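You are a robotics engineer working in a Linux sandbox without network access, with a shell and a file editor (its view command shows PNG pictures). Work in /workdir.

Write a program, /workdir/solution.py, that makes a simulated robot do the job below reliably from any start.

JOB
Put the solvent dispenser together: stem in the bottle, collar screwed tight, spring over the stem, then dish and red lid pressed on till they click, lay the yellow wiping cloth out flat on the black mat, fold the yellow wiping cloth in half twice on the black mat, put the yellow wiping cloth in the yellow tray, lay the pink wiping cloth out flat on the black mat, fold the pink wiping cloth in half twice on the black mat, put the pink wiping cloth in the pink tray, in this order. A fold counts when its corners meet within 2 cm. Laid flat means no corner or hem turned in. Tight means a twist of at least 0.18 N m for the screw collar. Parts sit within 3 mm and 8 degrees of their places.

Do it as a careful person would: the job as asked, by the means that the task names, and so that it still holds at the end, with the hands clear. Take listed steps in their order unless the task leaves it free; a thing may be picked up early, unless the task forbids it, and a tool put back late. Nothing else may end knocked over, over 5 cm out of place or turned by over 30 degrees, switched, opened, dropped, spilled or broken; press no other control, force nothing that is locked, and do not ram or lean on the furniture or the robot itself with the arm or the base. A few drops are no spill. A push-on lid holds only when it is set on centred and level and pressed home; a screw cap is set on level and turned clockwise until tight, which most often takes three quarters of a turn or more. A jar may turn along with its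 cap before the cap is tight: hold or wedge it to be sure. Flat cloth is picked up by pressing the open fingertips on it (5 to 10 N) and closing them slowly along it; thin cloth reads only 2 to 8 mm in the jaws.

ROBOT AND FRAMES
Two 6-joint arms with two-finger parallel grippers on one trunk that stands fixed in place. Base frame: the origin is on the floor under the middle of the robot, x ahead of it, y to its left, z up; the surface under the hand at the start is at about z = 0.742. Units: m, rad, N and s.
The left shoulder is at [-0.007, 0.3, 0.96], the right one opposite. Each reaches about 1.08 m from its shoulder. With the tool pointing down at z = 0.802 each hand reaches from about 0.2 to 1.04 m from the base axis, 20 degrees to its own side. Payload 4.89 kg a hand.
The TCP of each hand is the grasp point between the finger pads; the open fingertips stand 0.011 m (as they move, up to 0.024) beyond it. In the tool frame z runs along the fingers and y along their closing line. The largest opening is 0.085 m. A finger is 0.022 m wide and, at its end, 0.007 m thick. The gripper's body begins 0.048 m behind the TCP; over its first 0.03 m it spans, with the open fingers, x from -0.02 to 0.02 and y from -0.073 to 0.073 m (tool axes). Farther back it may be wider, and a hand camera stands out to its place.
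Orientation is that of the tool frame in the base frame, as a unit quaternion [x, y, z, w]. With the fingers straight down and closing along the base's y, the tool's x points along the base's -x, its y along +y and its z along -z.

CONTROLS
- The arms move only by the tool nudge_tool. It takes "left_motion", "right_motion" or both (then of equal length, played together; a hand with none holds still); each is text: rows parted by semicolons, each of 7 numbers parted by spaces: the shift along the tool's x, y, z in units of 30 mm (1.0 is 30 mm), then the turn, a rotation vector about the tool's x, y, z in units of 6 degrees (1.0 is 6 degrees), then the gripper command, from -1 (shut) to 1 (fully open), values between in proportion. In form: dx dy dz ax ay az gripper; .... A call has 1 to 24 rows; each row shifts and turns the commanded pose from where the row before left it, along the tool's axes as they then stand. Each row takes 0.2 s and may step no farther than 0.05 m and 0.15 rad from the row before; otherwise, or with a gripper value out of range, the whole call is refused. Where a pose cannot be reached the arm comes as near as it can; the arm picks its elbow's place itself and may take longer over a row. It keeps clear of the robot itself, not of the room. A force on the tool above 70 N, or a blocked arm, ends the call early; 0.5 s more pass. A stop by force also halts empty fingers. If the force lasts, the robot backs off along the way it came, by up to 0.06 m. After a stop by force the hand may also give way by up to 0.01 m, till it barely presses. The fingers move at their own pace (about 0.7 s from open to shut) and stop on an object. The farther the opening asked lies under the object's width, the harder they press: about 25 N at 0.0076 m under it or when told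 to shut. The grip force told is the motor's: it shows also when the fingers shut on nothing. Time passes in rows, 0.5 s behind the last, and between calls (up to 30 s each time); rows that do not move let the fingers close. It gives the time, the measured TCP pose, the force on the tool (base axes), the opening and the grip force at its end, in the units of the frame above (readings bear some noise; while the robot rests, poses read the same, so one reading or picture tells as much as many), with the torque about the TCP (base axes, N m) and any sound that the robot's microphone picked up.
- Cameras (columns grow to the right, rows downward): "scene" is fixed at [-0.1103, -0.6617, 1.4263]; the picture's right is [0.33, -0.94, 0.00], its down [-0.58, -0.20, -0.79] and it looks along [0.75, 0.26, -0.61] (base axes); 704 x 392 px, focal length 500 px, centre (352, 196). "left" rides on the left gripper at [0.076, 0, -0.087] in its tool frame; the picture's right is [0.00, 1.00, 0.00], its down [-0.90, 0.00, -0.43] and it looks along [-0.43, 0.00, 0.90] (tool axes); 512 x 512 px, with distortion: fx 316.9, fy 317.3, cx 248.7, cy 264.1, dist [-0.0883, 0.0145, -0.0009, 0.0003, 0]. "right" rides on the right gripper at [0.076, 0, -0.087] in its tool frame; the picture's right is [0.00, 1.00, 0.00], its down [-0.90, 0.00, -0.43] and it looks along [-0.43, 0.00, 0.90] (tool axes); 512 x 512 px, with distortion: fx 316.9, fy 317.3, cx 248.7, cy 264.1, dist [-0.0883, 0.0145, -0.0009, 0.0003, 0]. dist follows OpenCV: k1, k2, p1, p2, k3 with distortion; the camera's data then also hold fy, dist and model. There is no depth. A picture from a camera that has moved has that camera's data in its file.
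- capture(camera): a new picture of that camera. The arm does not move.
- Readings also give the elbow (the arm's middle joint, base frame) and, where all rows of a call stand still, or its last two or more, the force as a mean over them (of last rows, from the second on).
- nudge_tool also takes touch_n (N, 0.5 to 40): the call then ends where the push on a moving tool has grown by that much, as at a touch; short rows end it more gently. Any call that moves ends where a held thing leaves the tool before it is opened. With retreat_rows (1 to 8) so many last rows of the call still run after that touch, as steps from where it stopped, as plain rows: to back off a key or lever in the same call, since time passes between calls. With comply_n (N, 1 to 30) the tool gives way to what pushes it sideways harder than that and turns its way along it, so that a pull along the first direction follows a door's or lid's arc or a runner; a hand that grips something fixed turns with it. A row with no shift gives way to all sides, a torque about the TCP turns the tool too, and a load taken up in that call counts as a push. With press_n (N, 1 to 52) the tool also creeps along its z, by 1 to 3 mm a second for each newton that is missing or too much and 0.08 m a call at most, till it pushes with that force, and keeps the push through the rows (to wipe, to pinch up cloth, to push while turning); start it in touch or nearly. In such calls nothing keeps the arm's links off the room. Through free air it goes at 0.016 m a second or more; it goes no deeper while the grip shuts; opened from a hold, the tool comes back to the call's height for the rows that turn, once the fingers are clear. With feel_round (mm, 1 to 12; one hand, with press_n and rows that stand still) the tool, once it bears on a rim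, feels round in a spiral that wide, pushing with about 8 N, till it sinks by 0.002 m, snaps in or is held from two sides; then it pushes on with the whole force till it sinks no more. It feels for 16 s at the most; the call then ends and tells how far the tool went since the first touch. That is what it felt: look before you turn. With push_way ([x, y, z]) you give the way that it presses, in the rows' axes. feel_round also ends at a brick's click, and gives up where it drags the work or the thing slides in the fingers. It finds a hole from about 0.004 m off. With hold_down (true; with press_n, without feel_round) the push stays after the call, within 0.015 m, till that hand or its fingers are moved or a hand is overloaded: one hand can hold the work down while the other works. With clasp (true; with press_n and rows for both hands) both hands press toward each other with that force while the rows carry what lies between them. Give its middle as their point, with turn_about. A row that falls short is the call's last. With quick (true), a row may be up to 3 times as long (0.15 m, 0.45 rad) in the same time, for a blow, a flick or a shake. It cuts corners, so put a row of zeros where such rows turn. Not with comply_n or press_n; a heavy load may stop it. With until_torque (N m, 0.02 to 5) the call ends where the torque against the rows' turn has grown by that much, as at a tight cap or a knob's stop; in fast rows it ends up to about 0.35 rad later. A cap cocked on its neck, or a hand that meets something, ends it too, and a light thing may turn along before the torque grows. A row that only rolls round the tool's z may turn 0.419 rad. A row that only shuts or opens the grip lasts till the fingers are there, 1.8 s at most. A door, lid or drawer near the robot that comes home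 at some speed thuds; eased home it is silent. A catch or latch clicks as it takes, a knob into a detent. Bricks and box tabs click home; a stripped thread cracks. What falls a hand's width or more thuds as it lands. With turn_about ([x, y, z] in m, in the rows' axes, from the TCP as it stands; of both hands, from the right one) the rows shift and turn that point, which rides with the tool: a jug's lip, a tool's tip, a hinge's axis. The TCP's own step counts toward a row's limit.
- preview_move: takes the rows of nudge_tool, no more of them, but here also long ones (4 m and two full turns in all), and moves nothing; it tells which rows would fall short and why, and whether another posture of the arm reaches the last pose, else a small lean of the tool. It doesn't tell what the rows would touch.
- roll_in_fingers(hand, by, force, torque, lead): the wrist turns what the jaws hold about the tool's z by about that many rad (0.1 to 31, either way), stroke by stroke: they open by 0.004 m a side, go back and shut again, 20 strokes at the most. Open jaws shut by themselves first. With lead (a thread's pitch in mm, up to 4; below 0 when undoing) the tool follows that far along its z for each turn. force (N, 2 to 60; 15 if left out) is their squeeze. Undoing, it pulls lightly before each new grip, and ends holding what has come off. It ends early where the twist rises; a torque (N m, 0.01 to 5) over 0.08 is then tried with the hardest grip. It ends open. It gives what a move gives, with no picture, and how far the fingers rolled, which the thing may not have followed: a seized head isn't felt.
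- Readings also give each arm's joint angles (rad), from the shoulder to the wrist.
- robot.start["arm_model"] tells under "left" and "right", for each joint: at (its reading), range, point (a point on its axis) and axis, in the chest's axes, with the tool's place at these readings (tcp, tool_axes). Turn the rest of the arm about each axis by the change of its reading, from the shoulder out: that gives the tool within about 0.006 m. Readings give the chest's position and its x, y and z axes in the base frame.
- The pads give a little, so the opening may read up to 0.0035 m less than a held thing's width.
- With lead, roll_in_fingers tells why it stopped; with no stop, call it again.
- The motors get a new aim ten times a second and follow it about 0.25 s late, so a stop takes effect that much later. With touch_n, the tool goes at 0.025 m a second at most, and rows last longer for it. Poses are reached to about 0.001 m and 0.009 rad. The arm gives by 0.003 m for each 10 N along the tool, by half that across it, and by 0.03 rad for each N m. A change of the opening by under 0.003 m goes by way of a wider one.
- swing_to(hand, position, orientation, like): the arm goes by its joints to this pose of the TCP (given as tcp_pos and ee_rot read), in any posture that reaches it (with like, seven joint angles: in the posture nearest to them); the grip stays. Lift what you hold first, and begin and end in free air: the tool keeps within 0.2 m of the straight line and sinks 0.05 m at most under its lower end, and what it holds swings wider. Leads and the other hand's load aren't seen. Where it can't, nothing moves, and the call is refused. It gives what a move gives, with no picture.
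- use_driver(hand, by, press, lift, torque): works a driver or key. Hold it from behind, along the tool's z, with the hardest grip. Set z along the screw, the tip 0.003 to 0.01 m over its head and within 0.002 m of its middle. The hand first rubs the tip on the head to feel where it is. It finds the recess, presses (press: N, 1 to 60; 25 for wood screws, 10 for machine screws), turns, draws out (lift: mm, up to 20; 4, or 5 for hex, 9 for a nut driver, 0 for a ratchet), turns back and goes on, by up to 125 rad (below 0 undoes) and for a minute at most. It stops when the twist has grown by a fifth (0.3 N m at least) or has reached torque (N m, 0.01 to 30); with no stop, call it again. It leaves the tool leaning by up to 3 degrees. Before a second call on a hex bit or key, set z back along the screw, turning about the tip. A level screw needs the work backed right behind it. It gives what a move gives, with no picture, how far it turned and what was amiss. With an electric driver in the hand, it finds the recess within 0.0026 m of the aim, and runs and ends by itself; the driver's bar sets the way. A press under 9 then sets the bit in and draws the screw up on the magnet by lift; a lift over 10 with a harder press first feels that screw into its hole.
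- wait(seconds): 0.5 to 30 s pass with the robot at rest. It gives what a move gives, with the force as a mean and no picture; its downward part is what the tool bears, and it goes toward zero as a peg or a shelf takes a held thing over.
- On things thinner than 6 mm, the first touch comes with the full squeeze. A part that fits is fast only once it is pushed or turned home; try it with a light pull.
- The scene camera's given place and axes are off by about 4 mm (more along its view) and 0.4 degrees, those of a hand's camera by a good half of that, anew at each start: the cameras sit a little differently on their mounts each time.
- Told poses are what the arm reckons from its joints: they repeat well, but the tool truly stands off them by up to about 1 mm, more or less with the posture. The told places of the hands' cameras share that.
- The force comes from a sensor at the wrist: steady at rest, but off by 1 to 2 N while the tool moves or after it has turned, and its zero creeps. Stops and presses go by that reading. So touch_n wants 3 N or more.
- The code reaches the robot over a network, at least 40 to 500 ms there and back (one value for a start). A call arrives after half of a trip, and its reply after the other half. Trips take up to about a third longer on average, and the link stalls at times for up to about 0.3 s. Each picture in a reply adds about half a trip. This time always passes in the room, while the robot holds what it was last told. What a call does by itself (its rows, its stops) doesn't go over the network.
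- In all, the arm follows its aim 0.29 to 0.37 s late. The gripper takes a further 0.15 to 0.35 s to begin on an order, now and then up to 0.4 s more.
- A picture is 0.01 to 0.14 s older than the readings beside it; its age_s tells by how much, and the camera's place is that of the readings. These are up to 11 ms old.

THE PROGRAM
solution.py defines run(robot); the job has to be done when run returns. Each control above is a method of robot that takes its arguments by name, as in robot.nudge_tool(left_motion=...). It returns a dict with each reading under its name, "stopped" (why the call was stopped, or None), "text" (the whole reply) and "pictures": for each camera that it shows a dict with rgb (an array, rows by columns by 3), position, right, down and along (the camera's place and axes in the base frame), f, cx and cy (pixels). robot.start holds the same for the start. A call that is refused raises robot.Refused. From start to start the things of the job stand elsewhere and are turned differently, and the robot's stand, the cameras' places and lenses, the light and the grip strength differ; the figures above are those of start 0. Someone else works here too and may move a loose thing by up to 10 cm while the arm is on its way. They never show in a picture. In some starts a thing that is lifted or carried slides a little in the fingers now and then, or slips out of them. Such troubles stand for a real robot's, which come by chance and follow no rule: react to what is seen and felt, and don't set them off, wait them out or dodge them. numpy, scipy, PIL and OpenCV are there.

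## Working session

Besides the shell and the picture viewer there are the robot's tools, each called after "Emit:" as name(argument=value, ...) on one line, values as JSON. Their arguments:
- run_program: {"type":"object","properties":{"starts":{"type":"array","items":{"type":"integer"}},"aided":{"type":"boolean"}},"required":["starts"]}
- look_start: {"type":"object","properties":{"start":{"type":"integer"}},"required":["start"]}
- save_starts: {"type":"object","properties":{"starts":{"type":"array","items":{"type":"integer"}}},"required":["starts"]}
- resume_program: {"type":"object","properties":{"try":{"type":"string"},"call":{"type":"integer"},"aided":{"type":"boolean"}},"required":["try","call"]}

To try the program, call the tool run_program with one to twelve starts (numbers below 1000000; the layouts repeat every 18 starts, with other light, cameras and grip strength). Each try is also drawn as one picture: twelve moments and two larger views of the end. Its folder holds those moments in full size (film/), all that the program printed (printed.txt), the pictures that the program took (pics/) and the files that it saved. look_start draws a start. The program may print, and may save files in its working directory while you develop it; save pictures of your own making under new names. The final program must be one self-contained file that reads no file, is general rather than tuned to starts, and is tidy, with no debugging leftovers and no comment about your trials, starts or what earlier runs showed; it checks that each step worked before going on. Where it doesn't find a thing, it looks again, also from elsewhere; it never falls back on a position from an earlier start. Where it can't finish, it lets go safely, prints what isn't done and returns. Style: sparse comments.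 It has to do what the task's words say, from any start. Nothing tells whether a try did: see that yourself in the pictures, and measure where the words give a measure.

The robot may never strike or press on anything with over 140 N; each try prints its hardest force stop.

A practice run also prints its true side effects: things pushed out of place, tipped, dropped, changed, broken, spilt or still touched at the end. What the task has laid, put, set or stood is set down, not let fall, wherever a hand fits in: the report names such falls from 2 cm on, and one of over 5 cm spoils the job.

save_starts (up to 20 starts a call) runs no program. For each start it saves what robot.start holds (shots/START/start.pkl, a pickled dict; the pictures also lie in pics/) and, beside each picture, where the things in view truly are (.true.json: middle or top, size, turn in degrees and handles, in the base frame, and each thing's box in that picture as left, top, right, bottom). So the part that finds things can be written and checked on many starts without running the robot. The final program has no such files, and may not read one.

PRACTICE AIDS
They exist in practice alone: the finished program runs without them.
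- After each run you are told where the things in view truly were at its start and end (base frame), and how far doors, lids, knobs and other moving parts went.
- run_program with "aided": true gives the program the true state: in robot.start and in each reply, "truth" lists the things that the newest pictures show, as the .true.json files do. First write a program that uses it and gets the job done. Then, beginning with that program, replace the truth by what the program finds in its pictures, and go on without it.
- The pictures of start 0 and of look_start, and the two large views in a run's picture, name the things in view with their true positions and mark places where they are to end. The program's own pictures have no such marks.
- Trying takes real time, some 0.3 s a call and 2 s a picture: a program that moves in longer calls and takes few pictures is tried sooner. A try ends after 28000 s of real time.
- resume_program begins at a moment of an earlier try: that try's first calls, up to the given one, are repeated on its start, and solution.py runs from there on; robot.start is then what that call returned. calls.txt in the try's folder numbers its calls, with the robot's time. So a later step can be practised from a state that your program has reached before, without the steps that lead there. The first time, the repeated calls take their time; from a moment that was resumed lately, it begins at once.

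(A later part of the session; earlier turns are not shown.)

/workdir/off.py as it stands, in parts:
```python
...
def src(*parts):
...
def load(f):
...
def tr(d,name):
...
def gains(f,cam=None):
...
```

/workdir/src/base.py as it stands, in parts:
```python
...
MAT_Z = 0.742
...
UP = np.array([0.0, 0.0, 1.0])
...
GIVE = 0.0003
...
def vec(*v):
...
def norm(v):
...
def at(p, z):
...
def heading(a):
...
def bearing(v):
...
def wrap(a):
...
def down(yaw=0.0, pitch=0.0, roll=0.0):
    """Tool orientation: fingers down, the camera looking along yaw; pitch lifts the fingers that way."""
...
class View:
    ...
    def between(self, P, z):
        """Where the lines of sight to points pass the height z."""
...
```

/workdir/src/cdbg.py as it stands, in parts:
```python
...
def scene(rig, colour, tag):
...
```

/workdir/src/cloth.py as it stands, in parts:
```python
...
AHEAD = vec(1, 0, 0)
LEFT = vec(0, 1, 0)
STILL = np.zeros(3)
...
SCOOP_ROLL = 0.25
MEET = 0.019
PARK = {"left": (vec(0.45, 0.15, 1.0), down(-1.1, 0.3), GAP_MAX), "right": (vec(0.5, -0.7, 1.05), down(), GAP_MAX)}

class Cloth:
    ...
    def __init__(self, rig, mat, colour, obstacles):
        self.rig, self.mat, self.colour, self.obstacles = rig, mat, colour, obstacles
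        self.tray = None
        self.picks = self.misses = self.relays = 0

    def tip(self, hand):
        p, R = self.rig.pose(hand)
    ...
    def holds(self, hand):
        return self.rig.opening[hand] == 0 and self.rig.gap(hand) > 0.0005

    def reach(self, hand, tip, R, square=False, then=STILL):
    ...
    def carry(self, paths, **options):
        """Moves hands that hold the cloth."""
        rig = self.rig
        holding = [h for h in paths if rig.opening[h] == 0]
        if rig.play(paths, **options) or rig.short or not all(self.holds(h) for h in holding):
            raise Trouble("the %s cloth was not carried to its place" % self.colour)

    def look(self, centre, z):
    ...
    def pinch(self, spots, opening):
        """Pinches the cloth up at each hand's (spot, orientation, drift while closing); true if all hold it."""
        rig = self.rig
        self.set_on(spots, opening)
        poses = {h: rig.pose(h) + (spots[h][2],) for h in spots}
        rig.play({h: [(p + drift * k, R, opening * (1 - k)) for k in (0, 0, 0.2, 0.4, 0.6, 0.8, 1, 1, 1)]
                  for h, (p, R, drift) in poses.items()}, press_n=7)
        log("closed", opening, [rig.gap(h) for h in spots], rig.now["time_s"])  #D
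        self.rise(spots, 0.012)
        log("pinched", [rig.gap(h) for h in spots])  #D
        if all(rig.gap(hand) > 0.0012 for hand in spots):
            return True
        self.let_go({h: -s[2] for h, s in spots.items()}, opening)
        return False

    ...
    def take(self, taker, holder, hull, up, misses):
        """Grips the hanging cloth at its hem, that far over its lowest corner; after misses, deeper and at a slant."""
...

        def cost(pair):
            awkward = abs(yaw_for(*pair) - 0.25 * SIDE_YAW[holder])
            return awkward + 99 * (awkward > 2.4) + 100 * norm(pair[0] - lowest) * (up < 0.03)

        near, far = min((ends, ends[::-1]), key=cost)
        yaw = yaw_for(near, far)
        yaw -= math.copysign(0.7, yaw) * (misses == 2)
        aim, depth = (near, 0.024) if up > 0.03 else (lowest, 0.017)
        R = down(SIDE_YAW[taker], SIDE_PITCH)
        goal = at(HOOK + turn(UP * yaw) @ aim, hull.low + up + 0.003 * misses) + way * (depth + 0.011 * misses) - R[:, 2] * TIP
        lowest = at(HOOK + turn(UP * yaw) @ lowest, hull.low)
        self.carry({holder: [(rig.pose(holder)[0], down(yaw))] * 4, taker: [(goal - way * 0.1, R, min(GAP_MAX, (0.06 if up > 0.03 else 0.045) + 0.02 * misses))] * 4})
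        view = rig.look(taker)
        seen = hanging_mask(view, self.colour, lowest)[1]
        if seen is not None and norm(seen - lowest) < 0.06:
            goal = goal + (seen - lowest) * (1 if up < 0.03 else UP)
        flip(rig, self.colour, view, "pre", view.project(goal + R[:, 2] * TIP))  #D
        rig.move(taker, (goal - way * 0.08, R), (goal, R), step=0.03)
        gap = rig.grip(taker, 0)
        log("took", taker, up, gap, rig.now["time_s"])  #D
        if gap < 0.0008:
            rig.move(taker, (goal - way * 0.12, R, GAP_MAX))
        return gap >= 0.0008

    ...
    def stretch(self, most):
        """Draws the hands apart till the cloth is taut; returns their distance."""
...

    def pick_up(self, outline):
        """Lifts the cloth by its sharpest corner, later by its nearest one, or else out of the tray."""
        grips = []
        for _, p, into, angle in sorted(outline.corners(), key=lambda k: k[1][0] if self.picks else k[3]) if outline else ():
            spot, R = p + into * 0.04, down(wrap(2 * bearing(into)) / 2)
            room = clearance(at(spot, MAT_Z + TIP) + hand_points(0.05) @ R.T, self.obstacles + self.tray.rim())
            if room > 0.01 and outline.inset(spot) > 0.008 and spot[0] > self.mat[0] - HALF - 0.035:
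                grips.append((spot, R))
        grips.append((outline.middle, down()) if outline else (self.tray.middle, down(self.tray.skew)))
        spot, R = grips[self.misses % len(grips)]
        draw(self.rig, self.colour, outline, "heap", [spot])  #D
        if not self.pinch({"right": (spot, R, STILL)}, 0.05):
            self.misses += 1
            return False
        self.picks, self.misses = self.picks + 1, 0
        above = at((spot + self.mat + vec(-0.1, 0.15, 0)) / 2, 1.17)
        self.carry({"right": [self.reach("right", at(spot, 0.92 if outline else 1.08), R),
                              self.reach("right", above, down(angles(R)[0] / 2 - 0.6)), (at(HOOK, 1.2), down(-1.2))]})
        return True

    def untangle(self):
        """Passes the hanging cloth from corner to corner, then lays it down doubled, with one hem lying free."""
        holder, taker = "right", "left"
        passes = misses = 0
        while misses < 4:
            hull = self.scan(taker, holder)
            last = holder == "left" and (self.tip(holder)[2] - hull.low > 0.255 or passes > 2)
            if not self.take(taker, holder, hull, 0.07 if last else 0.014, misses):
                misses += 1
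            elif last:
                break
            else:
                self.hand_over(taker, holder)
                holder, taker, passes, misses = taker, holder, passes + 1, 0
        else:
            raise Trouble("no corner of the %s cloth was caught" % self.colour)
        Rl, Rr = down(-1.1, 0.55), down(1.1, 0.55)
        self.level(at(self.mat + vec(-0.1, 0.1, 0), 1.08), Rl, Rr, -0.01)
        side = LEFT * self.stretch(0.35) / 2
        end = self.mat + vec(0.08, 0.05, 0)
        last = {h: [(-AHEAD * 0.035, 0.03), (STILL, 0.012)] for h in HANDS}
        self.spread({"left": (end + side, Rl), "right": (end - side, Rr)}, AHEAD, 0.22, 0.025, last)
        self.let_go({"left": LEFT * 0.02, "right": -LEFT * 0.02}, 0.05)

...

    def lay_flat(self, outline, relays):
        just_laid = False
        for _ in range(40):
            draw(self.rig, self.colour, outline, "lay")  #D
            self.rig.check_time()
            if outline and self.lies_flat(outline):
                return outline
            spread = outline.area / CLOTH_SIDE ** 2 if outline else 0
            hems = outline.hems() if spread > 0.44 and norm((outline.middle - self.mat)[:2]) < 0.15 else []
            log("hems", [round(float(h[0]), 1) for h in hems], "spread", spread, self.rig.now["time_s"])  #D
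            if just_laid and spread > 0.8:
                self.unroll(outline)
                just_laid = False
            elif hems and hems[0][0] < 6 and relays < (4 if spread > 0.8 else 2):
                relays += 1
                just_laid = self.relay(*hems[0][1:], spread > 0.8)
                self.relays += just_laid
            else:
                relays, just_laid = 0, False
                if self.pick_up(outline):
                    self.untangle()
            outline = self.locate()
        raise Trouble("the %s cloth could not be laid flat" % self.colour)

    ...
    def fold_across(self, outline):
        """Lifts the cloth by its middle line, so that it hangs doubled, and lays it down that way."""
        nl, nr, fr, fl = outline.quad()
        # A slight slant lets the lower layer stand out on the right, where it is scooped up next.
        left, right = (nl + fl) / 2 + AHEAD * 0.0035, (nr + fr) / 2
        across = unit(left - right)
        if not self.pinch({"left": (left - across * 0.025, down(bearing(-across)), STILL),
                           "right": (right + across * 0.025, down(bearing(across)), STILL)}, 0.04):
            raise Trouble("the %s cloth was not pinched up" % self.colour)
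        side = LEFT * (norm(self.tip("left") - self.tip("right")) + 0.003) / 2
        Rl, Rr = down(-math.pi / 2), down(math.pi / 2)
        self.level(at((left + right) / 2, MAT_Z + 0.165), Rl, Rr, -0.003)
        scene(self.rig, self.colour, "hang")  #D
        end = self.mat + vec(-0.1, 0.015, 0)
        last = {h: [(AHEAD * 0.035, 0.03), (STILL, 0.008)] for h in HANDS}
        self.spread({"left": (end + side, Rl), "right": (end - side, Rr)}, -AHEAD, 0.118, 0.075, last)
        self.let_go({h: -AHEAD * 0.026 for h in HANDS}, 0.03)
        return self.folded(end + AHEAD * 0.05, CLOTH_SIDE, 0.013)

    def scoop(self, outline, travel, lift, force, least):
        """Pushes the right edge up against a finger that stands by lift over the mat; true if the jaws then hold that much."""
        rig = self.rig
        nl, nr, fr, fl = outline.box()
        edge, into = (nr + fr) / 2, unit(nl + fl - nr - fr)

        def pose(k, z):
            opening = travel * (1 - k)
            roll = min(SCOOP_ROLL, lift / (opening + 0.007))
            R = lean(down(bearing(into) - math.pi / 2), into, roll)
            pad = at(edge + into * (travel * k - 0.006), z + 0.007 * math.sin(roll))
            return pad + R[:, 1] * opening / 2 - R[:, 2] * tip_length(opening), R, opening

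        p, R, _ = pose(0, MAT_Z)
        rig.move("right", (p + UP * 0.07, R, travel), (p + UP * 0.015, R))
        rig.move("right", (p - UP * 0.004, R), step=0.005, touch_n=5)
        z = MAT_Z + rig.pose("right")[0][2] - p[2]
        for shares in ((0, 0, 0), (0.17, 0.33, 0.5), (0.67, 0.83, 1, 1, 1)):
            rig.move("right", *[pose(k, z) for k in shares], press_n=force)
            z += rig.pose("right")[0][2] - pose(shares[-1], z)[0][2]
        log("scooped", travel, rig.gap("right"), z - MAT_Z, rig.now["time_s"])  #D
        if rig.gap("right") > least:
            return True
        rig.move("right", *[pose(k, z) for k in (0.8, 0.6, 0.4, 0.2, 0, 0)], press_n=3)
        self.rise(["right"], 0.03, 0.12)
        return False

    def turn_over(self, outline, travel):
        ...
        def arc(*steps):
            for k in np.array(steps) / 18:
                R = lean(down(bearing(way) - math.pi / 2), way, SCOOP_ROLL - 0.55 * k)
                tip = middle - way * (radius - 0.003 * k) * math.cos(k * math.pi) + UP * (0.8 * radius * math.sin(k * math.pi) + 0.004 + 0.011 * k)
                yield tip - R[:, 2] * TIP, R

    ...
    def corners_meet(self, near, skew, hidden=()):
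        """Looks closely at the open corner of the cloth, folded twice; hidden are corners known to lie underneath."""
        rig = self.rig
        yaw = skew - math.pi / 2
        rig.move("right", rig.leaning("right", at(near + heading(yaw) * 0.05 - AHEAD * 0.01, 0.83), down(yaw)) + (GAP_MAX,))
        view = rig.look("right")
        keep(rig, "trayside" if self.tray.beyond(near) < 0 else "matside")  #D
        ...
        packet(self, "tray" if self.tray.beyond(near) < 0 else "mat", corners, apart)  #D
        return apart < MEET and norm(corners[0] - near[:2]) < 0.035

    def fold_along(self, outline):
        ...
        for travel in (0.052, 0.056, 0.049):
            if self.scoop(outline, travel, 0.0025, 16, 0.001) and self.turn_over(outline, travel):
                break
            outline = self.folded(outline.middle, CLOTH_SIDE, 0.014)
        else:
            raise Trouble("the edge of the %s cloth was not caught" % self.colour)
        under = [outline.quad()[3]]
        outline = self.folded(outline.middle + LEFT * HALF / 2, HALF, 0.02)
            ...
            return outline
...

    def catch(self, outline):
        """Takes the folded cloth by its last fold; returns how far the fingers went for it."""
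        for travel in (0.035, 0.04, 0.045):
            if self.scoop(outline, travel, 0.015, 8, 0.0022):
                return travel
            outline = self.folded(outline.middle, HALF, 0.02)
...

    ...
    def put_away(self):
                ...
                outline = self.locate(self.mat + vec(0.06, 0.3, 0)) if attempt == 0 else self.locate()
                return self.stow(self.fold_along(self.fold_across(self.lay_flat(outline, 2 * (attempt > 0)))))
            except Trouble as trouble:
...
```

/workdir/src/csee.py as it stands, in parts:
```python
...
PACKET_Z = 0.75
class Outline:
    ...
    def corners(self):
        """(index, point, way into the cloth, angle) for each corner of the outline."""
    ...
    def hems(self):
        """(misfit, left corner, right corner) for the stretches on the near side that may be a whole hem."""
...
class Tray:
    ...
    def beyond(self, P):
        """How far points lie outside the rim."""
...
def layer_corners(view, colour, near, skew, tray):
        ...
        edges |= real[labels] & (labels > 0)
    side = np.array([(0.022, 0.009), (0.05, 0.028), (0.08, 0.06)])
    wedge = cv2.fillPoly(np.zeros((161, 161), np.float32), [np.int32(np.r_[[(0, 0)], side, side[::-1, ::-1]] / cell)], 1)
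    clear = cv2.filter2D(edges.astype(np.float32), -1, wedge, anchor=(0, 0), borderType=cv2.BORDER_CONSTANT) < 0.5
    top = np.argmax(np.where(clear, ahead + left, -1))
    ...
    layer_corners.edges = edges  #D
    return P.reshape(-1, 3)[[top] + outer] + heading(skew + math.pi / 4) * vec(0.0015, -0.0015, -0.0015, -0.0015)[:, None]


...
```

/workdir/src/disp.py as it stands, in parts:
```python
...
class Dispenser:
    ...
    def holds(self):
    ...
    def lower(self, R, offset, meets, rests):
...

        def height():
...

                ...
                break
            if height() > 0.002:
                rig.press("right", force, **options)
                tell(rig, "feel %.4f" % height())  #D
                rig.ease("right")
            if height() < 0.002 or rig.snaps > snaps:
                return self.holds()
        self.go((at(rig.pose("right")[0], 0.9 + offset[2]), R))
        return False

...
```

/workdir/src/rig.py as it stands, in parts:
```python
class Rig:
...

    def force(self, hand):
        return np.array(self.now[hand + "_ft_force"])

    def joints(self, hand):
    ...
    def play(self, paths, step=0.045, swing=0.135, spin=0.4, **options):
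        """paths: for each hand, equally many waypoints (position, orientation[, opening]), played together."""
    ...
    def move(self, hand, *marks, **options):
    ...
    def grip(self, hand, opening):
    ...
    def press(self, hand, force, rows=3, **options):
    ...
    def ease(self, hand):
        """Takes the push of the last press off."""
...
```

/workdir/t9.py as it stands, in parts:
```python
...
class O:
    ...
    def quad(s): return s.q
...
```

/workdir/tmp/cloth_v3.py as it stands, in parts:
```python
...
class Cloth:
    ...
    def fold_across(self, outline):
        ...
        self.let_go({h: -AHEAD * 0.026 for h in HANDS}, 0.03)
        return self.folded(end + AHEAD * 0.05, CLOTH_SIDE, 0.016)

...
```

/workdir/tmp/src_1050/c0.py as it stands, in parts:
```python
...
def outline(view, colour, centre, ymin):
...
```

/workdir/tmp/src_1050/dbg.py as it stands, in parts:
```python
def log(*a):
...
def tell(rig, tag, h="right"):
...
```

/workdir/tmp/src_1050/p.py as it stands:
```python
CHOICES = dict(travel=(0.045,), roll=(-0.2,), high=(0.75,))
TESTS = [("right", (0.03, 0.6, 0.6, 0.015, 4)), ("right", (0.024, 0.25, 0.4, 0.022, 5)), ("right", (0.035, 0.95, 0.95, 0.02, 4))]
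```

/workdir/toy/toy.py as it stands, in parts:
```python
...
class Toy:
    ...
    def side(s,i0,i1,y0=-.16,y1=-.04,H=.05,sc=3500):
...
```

View /workdir/tmp/a.png

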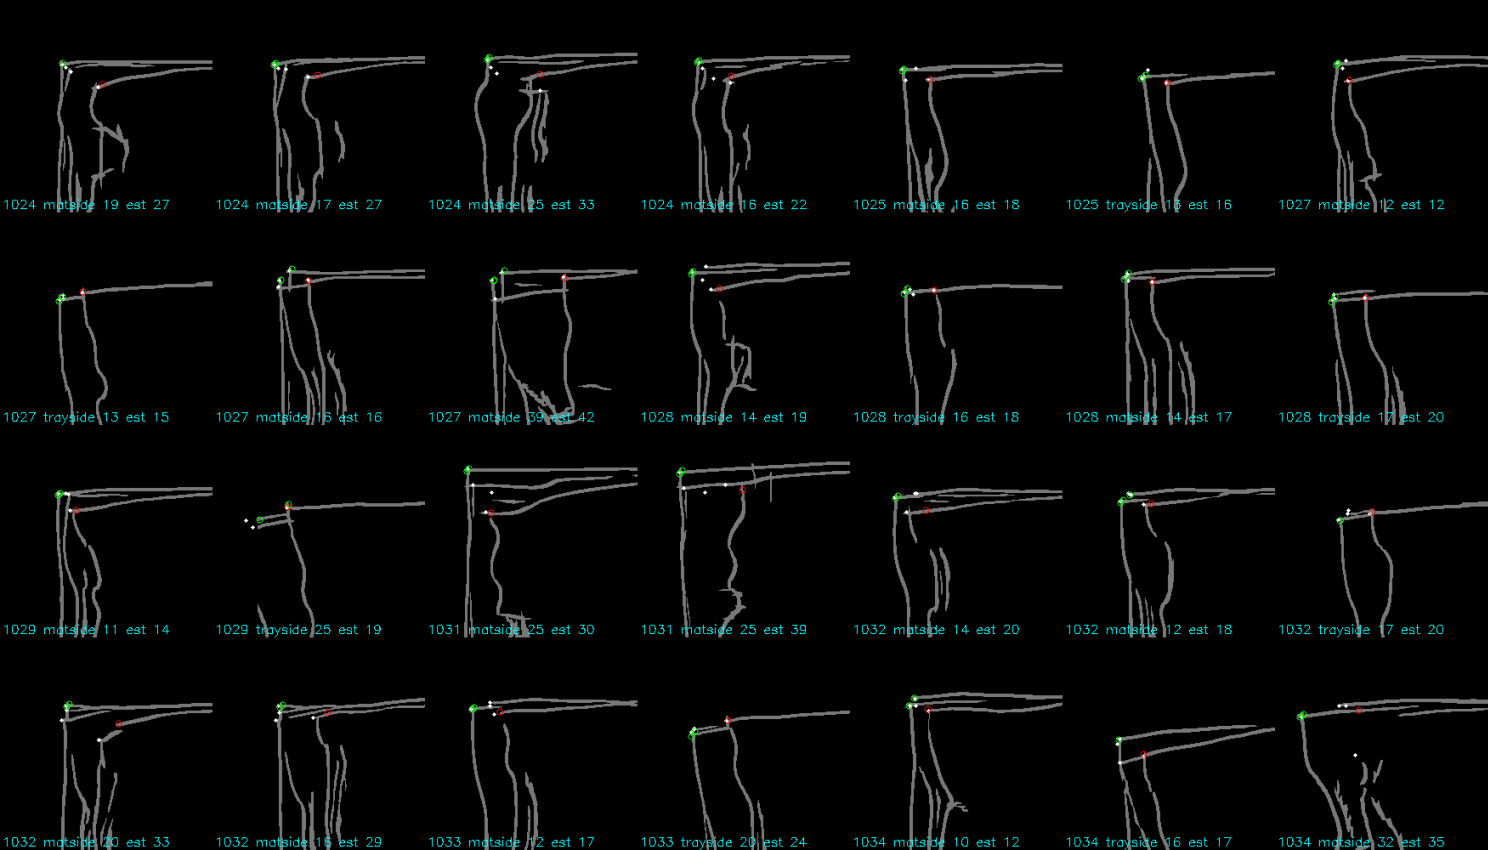

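```bash
cd /workdir && grep -h -B1 -A1 "^fold misfit" runs/034_start1029/log.txt | cut -c1-170 | tail -8; grep -h "^fold misfit" runs/034*/log.txt | awk '{print}' | cut -c12-70 | paste - - - | column -t -s$'\t'
cp src/cloth.py src/cloth_034.txt
python3 - <<'E'
import re
def sub(f,a,b,n=1):
    s=open(f).read(); assert s.count(a)==n,(a,s.count(a)); open(f,'w').write(s.replace(a,b))
f='src/csee.py'
sub(f,'''    side = np.array([(0.022, 0.009), (0.05, 0.028), (0.08, 0.06)])
    wedge = cv2.fillPoly(np.zeros((161, 161), np.float32), [np.int32(np.r_[[(0, 0)], side, side[::-1, ::-1]] / cell)], 1)
''','''    shape = np.array([(0, 0), (0.022, 0.009), (0.05, 0.028), (0.08, 0.06), (0.066, 0.074), (0.032, 0.042), (0.011, 0.018)])
    wedge = cv2.fillPoly(np.zeros((161, 161), np.float32), [np.int32(shape / cell)], 1)
''')
sub(f,'''    return P.reshape(-1, 3)[[top] + outer] + heading(skew + math.pi / 4) * vec(0.0015, -0.0015, -0.0015, -0.0015)[:, None]
''','''    corners = P.reshape(-1, 3)[[top] + outer] + heading(skew + math.pi / 4) * vec(0.0015, -0.0015, -0.0015, -0.0015)[:, None]
    return view.between(corners, PACKET_Z + vec(0.007, -0.002, -0.002, -0.002)[:, None])
''')
E
python3 z26.py 034 matside,trayside | awk '{printf "%s %s %s/%s; ", $1,substr($2,1,1),$4,$6}'; echo; python3 z26.py 032 matside,trayside | awk '{printf "%s %s %s/%s; ", $1,substr($2,1,1),$4,$6}'
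```

```text
--
  T fold2 [[0.563, -0.289, 0.75], [0.565, -0.282, 0.758], [0.567, -0.276, 0.745], [0.567, -0.281, 0.743]] 0.25 0.767 
fold misfit [4.0, 3.0, 4.0, 5.0] area 0.9997
scooped 0.04 0.0023 0.0007 537.6
--
  T fold1 [[0.565, -0.286, 0.746], [0.555, -0.559, 0.743], [0.546, -0.569, 0.743], [0.563, -0.295, 0.743]] 0.52 0.755 
fold misfit [13.0, 6.0, 5.0, 16.0] area 1.0585
TROUBLE the corners of the pink cloth do not meet 901.2
1024 m 19/22; 1024 m 17/19; 1024 m 25/28; 1024 m 16/19; 1025 m 16/16; 1025 t 13/14; 1027 m 12/11; 1027 t 13/14; 1027 m 16/14; 1027 m 39/39; 1028 m 14/15; 1028 t 16/16; 1028 m 14/15; 1028 t 17/19; 1029 m 11/12; 1029 t 25/19; 1031 m 25/27; 1031 m 25/35; 1032 m 14/14; 1032 m 12/13; 1032 t 17/18; 1032 m 20/26; 1032 m 16/23; 1033 m 12/13; 1033 t 20/22; 1034 m 10/10; 1034 t 16/16; 1034 m 32/27; 
1009 m 22/13; 1009 t 15/16; 1010 m 42/42; 1010 t 16/18; 1011 m 17/16; 1011 t 10/5; 1016 m 22/9; 1016 t 7/3; 1018 m 7/6; 1018 t 16/14; 1018 m 15/9; 1018 t 11/11; 1019 m 9/9; 1019 t 7/10; 1019 m 28/26; 1019 t 25/29; 1020 m 42/45; 1020 t 28/30; 1020 m 16/7; 1020 t 17/15; bash: column: command not found
```

```bash
cd /workdir && python3 - <<'E'
import glob,re,numpy as np
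for r in sorted(glob.glob('runs/034*')):
    L=open(r+'/log.txt').read().split('\n'); f1=None
    for l in L:
        if l.startswith('  T fold1'): f1=np.array(eval(re.search(r'\[\[.*\]\]',l).group(0)))
        if l.startswith('  T fold2') and f1 is not None:
            C=np.array(eval(re.search(r'\[\[.*\]\]',l).group(0))); k=np.argsort(-f1[:,1])[:2]
            print(r[-4:],np.round(1000*(C[k]-f1[k]))[:,:2].astype(int).tolist(),end='; '); f1=None
E
python3 - <<'E'
def sub(f,a,b,n=1):
    s=open(f).read(); assert s.count(a)==n,(a,s.count(a)); open(f,'w').write(s.replace(a,b))
f='/workdir/src/disp.py'
sub(f,'''            if height() > 0.002:
                rig.press("right", force, **options)
                tell(rig, "feel %.4f" % height())  #D
                rig.ease("right")
            if height() < 0.002 or rig.snaps > snaps:
                return self.holds()
''','''            if height() > 0.002:
                rig.press("right", force, **options)
                tell(rig, "feel %.4f" % height())  #D
            home = height() < 0.003 or rig.snaps > snaps
            rig.ease("right")
            if home:
                return self.holds()
''')
f='/workdir/src/rig.py'
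sub(f,'''    def force(self, hand):
        return np.array(self.now[hand + "_ft_force"])
''','''    def squeeze(self, hand):
        return self.now[hand + "_grip_force"]
''')
E
grep -n "rig.force\|\.force(" src/{base,see,csee,rig,dbg,cdbg,disp,cloth,main}.py; grep -h "feel" runs/03[234]*/log.txt | awk '{print $2}' | sort -n | uniq -c | awk '{printf "%s:%s ",$2,$1}'
```

```text
1024 [[2, -5], [1, 0]]; 1024 [[0, -6], [1, -4]]; 1025 [[0, -1], [2, -2]]; 1027 [[0, -5], [0, -1]]; 1027 [[0, 0], [-1, -1]]; 1027 [[0, -1], [1, -5]]; 1028 [[1, -3], [0, 1]]; 1028 [[1, -2], [0, -2]]; 1029 [[1, -3], [0, 0]]; 1031 [[2, -4], [1, -4]]; 1032 [[0, -6], [-1, -2]]; 1032 [[0, -4], [0, -1]]; 1033 [[0, -6], [1, -2]]; 1034 [[0, -4], [1, 0]]; 1034 [[1, -3], [0, 0]]; -0.0032:1 -0.0027:1 -0.0018:1 -0.0015:1 -0.0012:1 -0.0011:1 -0.0010:2 -0.0004:1 -0.0002:1 -0.0001:1 0.0001:1 0.0002:1 0.0003:1 0.0004:1 0.0005:1 0.0010:1 0.0028:1 0.0034:1 0.0040:1 0.0046:2 0.0078:1 0.0079:1 0.0080:1 0.0081:1 0.0083:1 0.0108:1 0.0114:1 0.0116:1 0.0118:1 0.0123:1 0.0142:1 0.0147:1 0.0150:1 0.0165:1 0.0166:1 0.0168:1 0.0196:1 0.0197:1 0.0205:1 0.0212:1 0.0215:1 0.0216:1 0.0217:1 0.0221:1 0.0222:1 0.0225:1 
```

```bash
cd /workdir && python3 - <<'E'
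def sub(a,b,n=1):
    f='/workdir/src/cloth.py'
    s=open(f).read(); assert s.count(a)==n,(a,s.count(a)); open(f,'w').write(s.replace(a,b))
sub('MEET = 0.019\n','MEET = 0.0195\nGENTLE = 0.002\n')
sub('''        return self.rig.opening[hand] == 0 and self.rig.gap(hand) > 0.0005
''','''        rig = self.rig
        return rig.opening[hand] < 2 * GENTLE and rig.gap(hand) > 0.0005 and rig.squeeze(hand) > 0.6
''')
sub('holding = [h for h in paths if rig.opening[h] == 0]','holding = [h for h in paths if rig.opening[h] < 2 * GENTLE]')
sub('''        if rig.play(paths, **options) or rig.short or not all(self.holds(h) for h in holding):
''','''        if rig.play(paths, **options) or rig.short or not all(self.holds(h) for h in holding):
            log("carry", rig.now["stopped"], rig.short, [(rig.gap(h), rig.squeeze(h)) for h in holding])  #D
''')
sub('opening * (1 - k)) for k in (0, 0, 0.2, 0.4, 0.6, 0.8, 1, 1, 1)]','opening + (GENTLE - opening) * k) for k in (0, 0, 0.2, 0.4, 0.6, 0.8, 1, 1, 1)]')
sub('''        log("pinched", [rig.gap(h) for h in spots])  #D
        if all(rig.gap(hand) > 0.0012 for hand in spots):
''','''        log("pinched", [rig.gap(h) * (rig.squeeze(h) > 2) for h in spots], [rig.squeeze(h) for h in spots])  #D
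        if all(rig.squeeze(hand) > 2 for hand in spots):
''')
sub('''        gap = rig.grip(taker, 0)
        log("took", taker, up, gap, rig.now["time_s"])  #D
''','''        gap = rig.grip(taker, GENTLE)
        soft = gap, rig.squeeze(taker)  #D
        if rig.squeeze(taker) < 6:
            gap = rig.grip(taker, 0)
        log("took", taker, up, gap, rig.now["time_s"], soft)  #D
''')
sub('aim, depth = (near, 0.024) if up > 0.03 else (lowest, 0.017)','aim, depth = (near, 0.01 + 0.2 * up) if up > 0.03 else (lowest, 0.017)')
sub('''            if not self.take(taker, holder, hull, 0.07 if last else 0.014, misses):''','''            if not self.take(taker, holder, hull, (0.07, 0.05)[self.picks % 2] if last else 0.014, misses):''')
sub('''        side = LEFT * self.stretch(0.35) / 2
''','''        side = LEFT * self.stretch(0.35) / 2
        scene(self.rig, self.colour, "taut")  #D
''')
sub('''    def pick_up(self, outline):
        """Lifts the cloth by its sharpest corner, later by its nearest one, or else out of the tray."""
        grips = []
        for _, p, into, angle in sorted(outline.corners(), key=lambda k: k[1][0] if self.picks else k[3]) if outline else ():
            spot, R = p + into * 0.04, down(wrap(2 * bearing(into)) / 2)
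''','''    def pick_up(self, outline):
        """Lifts the cloth by its top layer: near its sharpest corner, later its nearest, and after folding its open one."""
        def rank(corner):
            return -corner[1] @ (AHEAD + LEFT) if self.creased else corner[1][0] if self.picks else corner[3]

        grips = []
        for _, p, into, _ in sorted(outline.corners(), key=rank) if outline else ():
            spot, R = p + into * (0.065 if self.creased else 0.05), down(wrap(2 * bearing(into)) / 2)
''')
sub('''(self.tray.middle, down(self.tray.skew)))''','''(self.tray.middle + (AHEAD + LEFT) * 0.02, down(self.tray.skew)))''')
sub('''        if not self.pinch({"right": (spot, R, STILL)}, 0.05):
            self.misses += 1
            return False
        self.picks, self.misses = self.picks + 1, 0
''','''        if not self.pinch({"right": (spot, R, STILL)}, min(0.05, (0.025 if self.creased else 0.034) + 0.008 * self.misses)):
            self.misses += 1
            return False
        self.picks, self.misses, self.creased = self.picks + 1, 0, False
''')
sub('''        spot, R = grips[self.misses % len(grips)]''','''        spot, R = grips[self.misses // 2 % len(grips)]''')
sub('''        self.picks = self.misses = self.relays = 0
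''','''        self.picks = self.misses = self.relays = 0
        self.creased = False
''')
sub('''    def lay_flat(self, outline, relays):
        just_laid = False
''','''    def lay_flat(self, outline):
        relays, just_laid = 0, False
''')
sub('''elif hems and hems[0][0] < 6 and relays < (4 if spread > 0.8 else 2):''','''elif hems and hems[0][0] < 6 and relays < (3 if spread > 0.8 else 0 if self.creased else 2):''')
sub('''self.lay_flat(outline, 2 * (attempt > 0))''','''self.lay_flat(outline)''')
sub('''        left, right = (nl + fl) / 2 + AHEAD * 0.0035, (nr + fr) / 2
''','''        left, right = (nl + fl) / 2 + AHEAD * 0.0058, (nr + fr) / 2 + AHEAD * 0.0018
''')
sub('''        scene(self.rig, self.colour, "hang")  #D
''','''        self.creased = True
''')
sub('CLOTH_SIDE, 0.013)','CLOTH_SIDE, 0.016)')
sub('CLOTH_SIDE, 0.014)','CLOTH_SIDE, 0.017)')
sub('''    def scoop(self, outline, travel, lift, force, least):
        """Pushes the right edge up against a finger that stands by lift over the mat; true if the jaws then hold that much."""''','''    def scoop(self, outline, travel, lift, force, shut, least):
        """Pushes the right edge up against a finger that stands by lift over the mat; true if the jaws then hold at least that much."""''')
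sub('''            opening = travel * (1 - k)
''','''            opening = travel + (shut - travel) * k
''')
sub('into * (travel * k - 0.006)','into * (travel - opening - 0.006)')
sub('''        log("scooped", travel, rig.gap("right"), z - MAT_Z, rig.now["time_s"])  #D
        if rig.gap("right") > least:
            return True
''','''        pressed = rig.gap("right")  #D
        rig.move("right", *[pose(1, z + 0.0015 + GIVE * force)] * 2)
        log("scooped", travel, rig.gap("right"), z - MAT_Z, rig.now["time_s"], pressed, rig.squeeze("right"))  #D
        if rig.gap("right") > least and rig.squeeze("right") > 2:
            return True
''')
sub('self.scoop(outline, travel, 0.0025, 16, 0.001)','self.scoop(outline, travel, 0.0025, 16, GENTLE, GENTLE)')
sub('(radius - 0.003 * k)','(radius + 0.002 * k)')
sub('under = [outline.quad()[3]]','under = [outline.quad()[3] - LEFT * 0.005]')
sub('''        for travel in (0.035, 0.04, 0.045):
            if self.scoop(outline, travel, 0.015, 8, 0.0022):
''','''        for travel, lift, force in ((0.036, 0.015, 8), (0.042, 0.006, 14), (0.05, 0.005, 16), (0.056, 0.015, 8)):
            if self.scoop(outline, travel, lift, force, 0.003, 0.0052):
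''')
sub('''        return apart < MEET and norm(corners[0] - near[:2]) < 0.035
''','''        by_rim = np.abs(self.tray.beyond(at(corners[1:].max(0), 0))) < 0.012
        return apart < MEET and norm(corners[0] - near[:2]) < 0.035 and not by_rim
''')
E
python3 - <<'E'
# check the rim rule on the saved tray pictures
import sys; sys.path.insert(0,'/workdir')
from off import *
import re
ns=src('base','see','csee','rig','dbg'); ns['log']=lambda *a:None; globals().update({k:ns[k] for k in('heading','vec','at','UP','unit')})
for f in sorted(glob.glob('/workdir/runs/03[24]*/s*_trayside.png')):
    d=json.load(open(f[:-4]+'.json')); t=min([t for t in d['truth'] if 'wiping' in t['name']],key=lambda t:np.linalg.norm(np.array(t['centre'])-d['tcp']))
    v=ns['View'](load(f),gains(f,'right')); tt=tr(d,t['name'].split()[0]+' tray')
    tray=ns['Tray'](np.array([at(tt.get('top') or tt['centre'],0)+heading(np.radians(tt['yaw']+45+90*k))*.134 for k in range(4)]))
    near=tray.middle+ns['turn'](UP*tray.skew)@vec(.07,.07,0); Q=ns['layer_corners'](v,t['name'].split()[0],near,tray.skew,tray)
    print(f[-22:-13],np.round(1000*tray.beyond(Q)),np.round(1000*tray.beyond(np.array(t['own_corners']))))
E
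```

```text
t1009/s49 [-21. -22. -20. -12.] [-13. -16. -20. -22.]
t1010/s41 [-32. -13. -19. -19.] [-31. -22. -20. -15.]
t1011/s53 [-32. -31. -31. -31.] [-32. -29. -30. -33.]
t1016/s39 [-20. -17. -17. -17.] [-19. -22. -21. -16.]
t1018/s50 [-29. -16. -16. -16.] [-17. -15. -16. -31.]
t1018/s89 [-27. -16. -16. -16.] [-23. -26. -27. -16.]
t1019/s45 [-23. -16. -16. -16.] [-16. -20. -22. -15.]
t1019/s90 [-35. -17. -17. -17.] [-15. -25. -23. -34.]
t1020/s49 [-45. -22. -22. -22.] [-36. -42. -22. -19.]
t1020/s82 [-28. -14. -14. -19.] [-17. -17. -11. -27.]
t1025/s42 [-34. -31. -31. -29.] [-30. -26. -31. -34.]
t1027/s40 [-32. -20. -21. -21.] [-32. -19. -22. -22.]
t1028/s40 [-31. -17. -19. -19.] [-31. -17. -21. -23.]
t1028/s60 [-35. -18. -20. -20.] [-21. -20. -19. -35.]
t1029/s46 [-28. -13. -13. -30.] [-28.  -8.  -5.  -5.]
t1032/s39 [-36. -23. -23. -23.] [-37. -29. -28. -22.]
t1033/s36 [-34. -17. -19. -19.] [-34. -19. -19. -17.]
t1034/s36 [-32. -18. -18. -18.] [-32. -18. -19. -19.]
```

```bash
cd /workdir && cat build.sh && wc -l src/*.py
```

```text
#!/bin/bash
# usage: build.sh part1 part2 ...   (concatenates src/*.py into solution.py)
cd /workdir; : > solution.py; for p in "$@"; do cat src/$p.py >> solution.py; done; python3 -m py_compile solution.py && wc -l solution.py
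   189 src/base.py
    88 src/c0.py
    58 src/cdbg.py
   529 src/cloth.py
   205 src/csee.py
    86 src/dbg.py
   429 src/disp.py
    30 src/main.py
     1 src/p.py
   141 src/rig.py
   237 src/see.py
    53 src/x1.py
    37 src/x10.py
   115 src/x11.py
    23 src/x12.py
    13 src/x13.py
    83 src/x14.py
    36 src/x15.py
   122 src/x2.py
   109 src/x3.py
     9 src/x4.py
    15 src/x5.py
    69 src/x6.py
   116 src/x7.py
    49 src/x8.py
    98 src/x9.py
  2940 total
```

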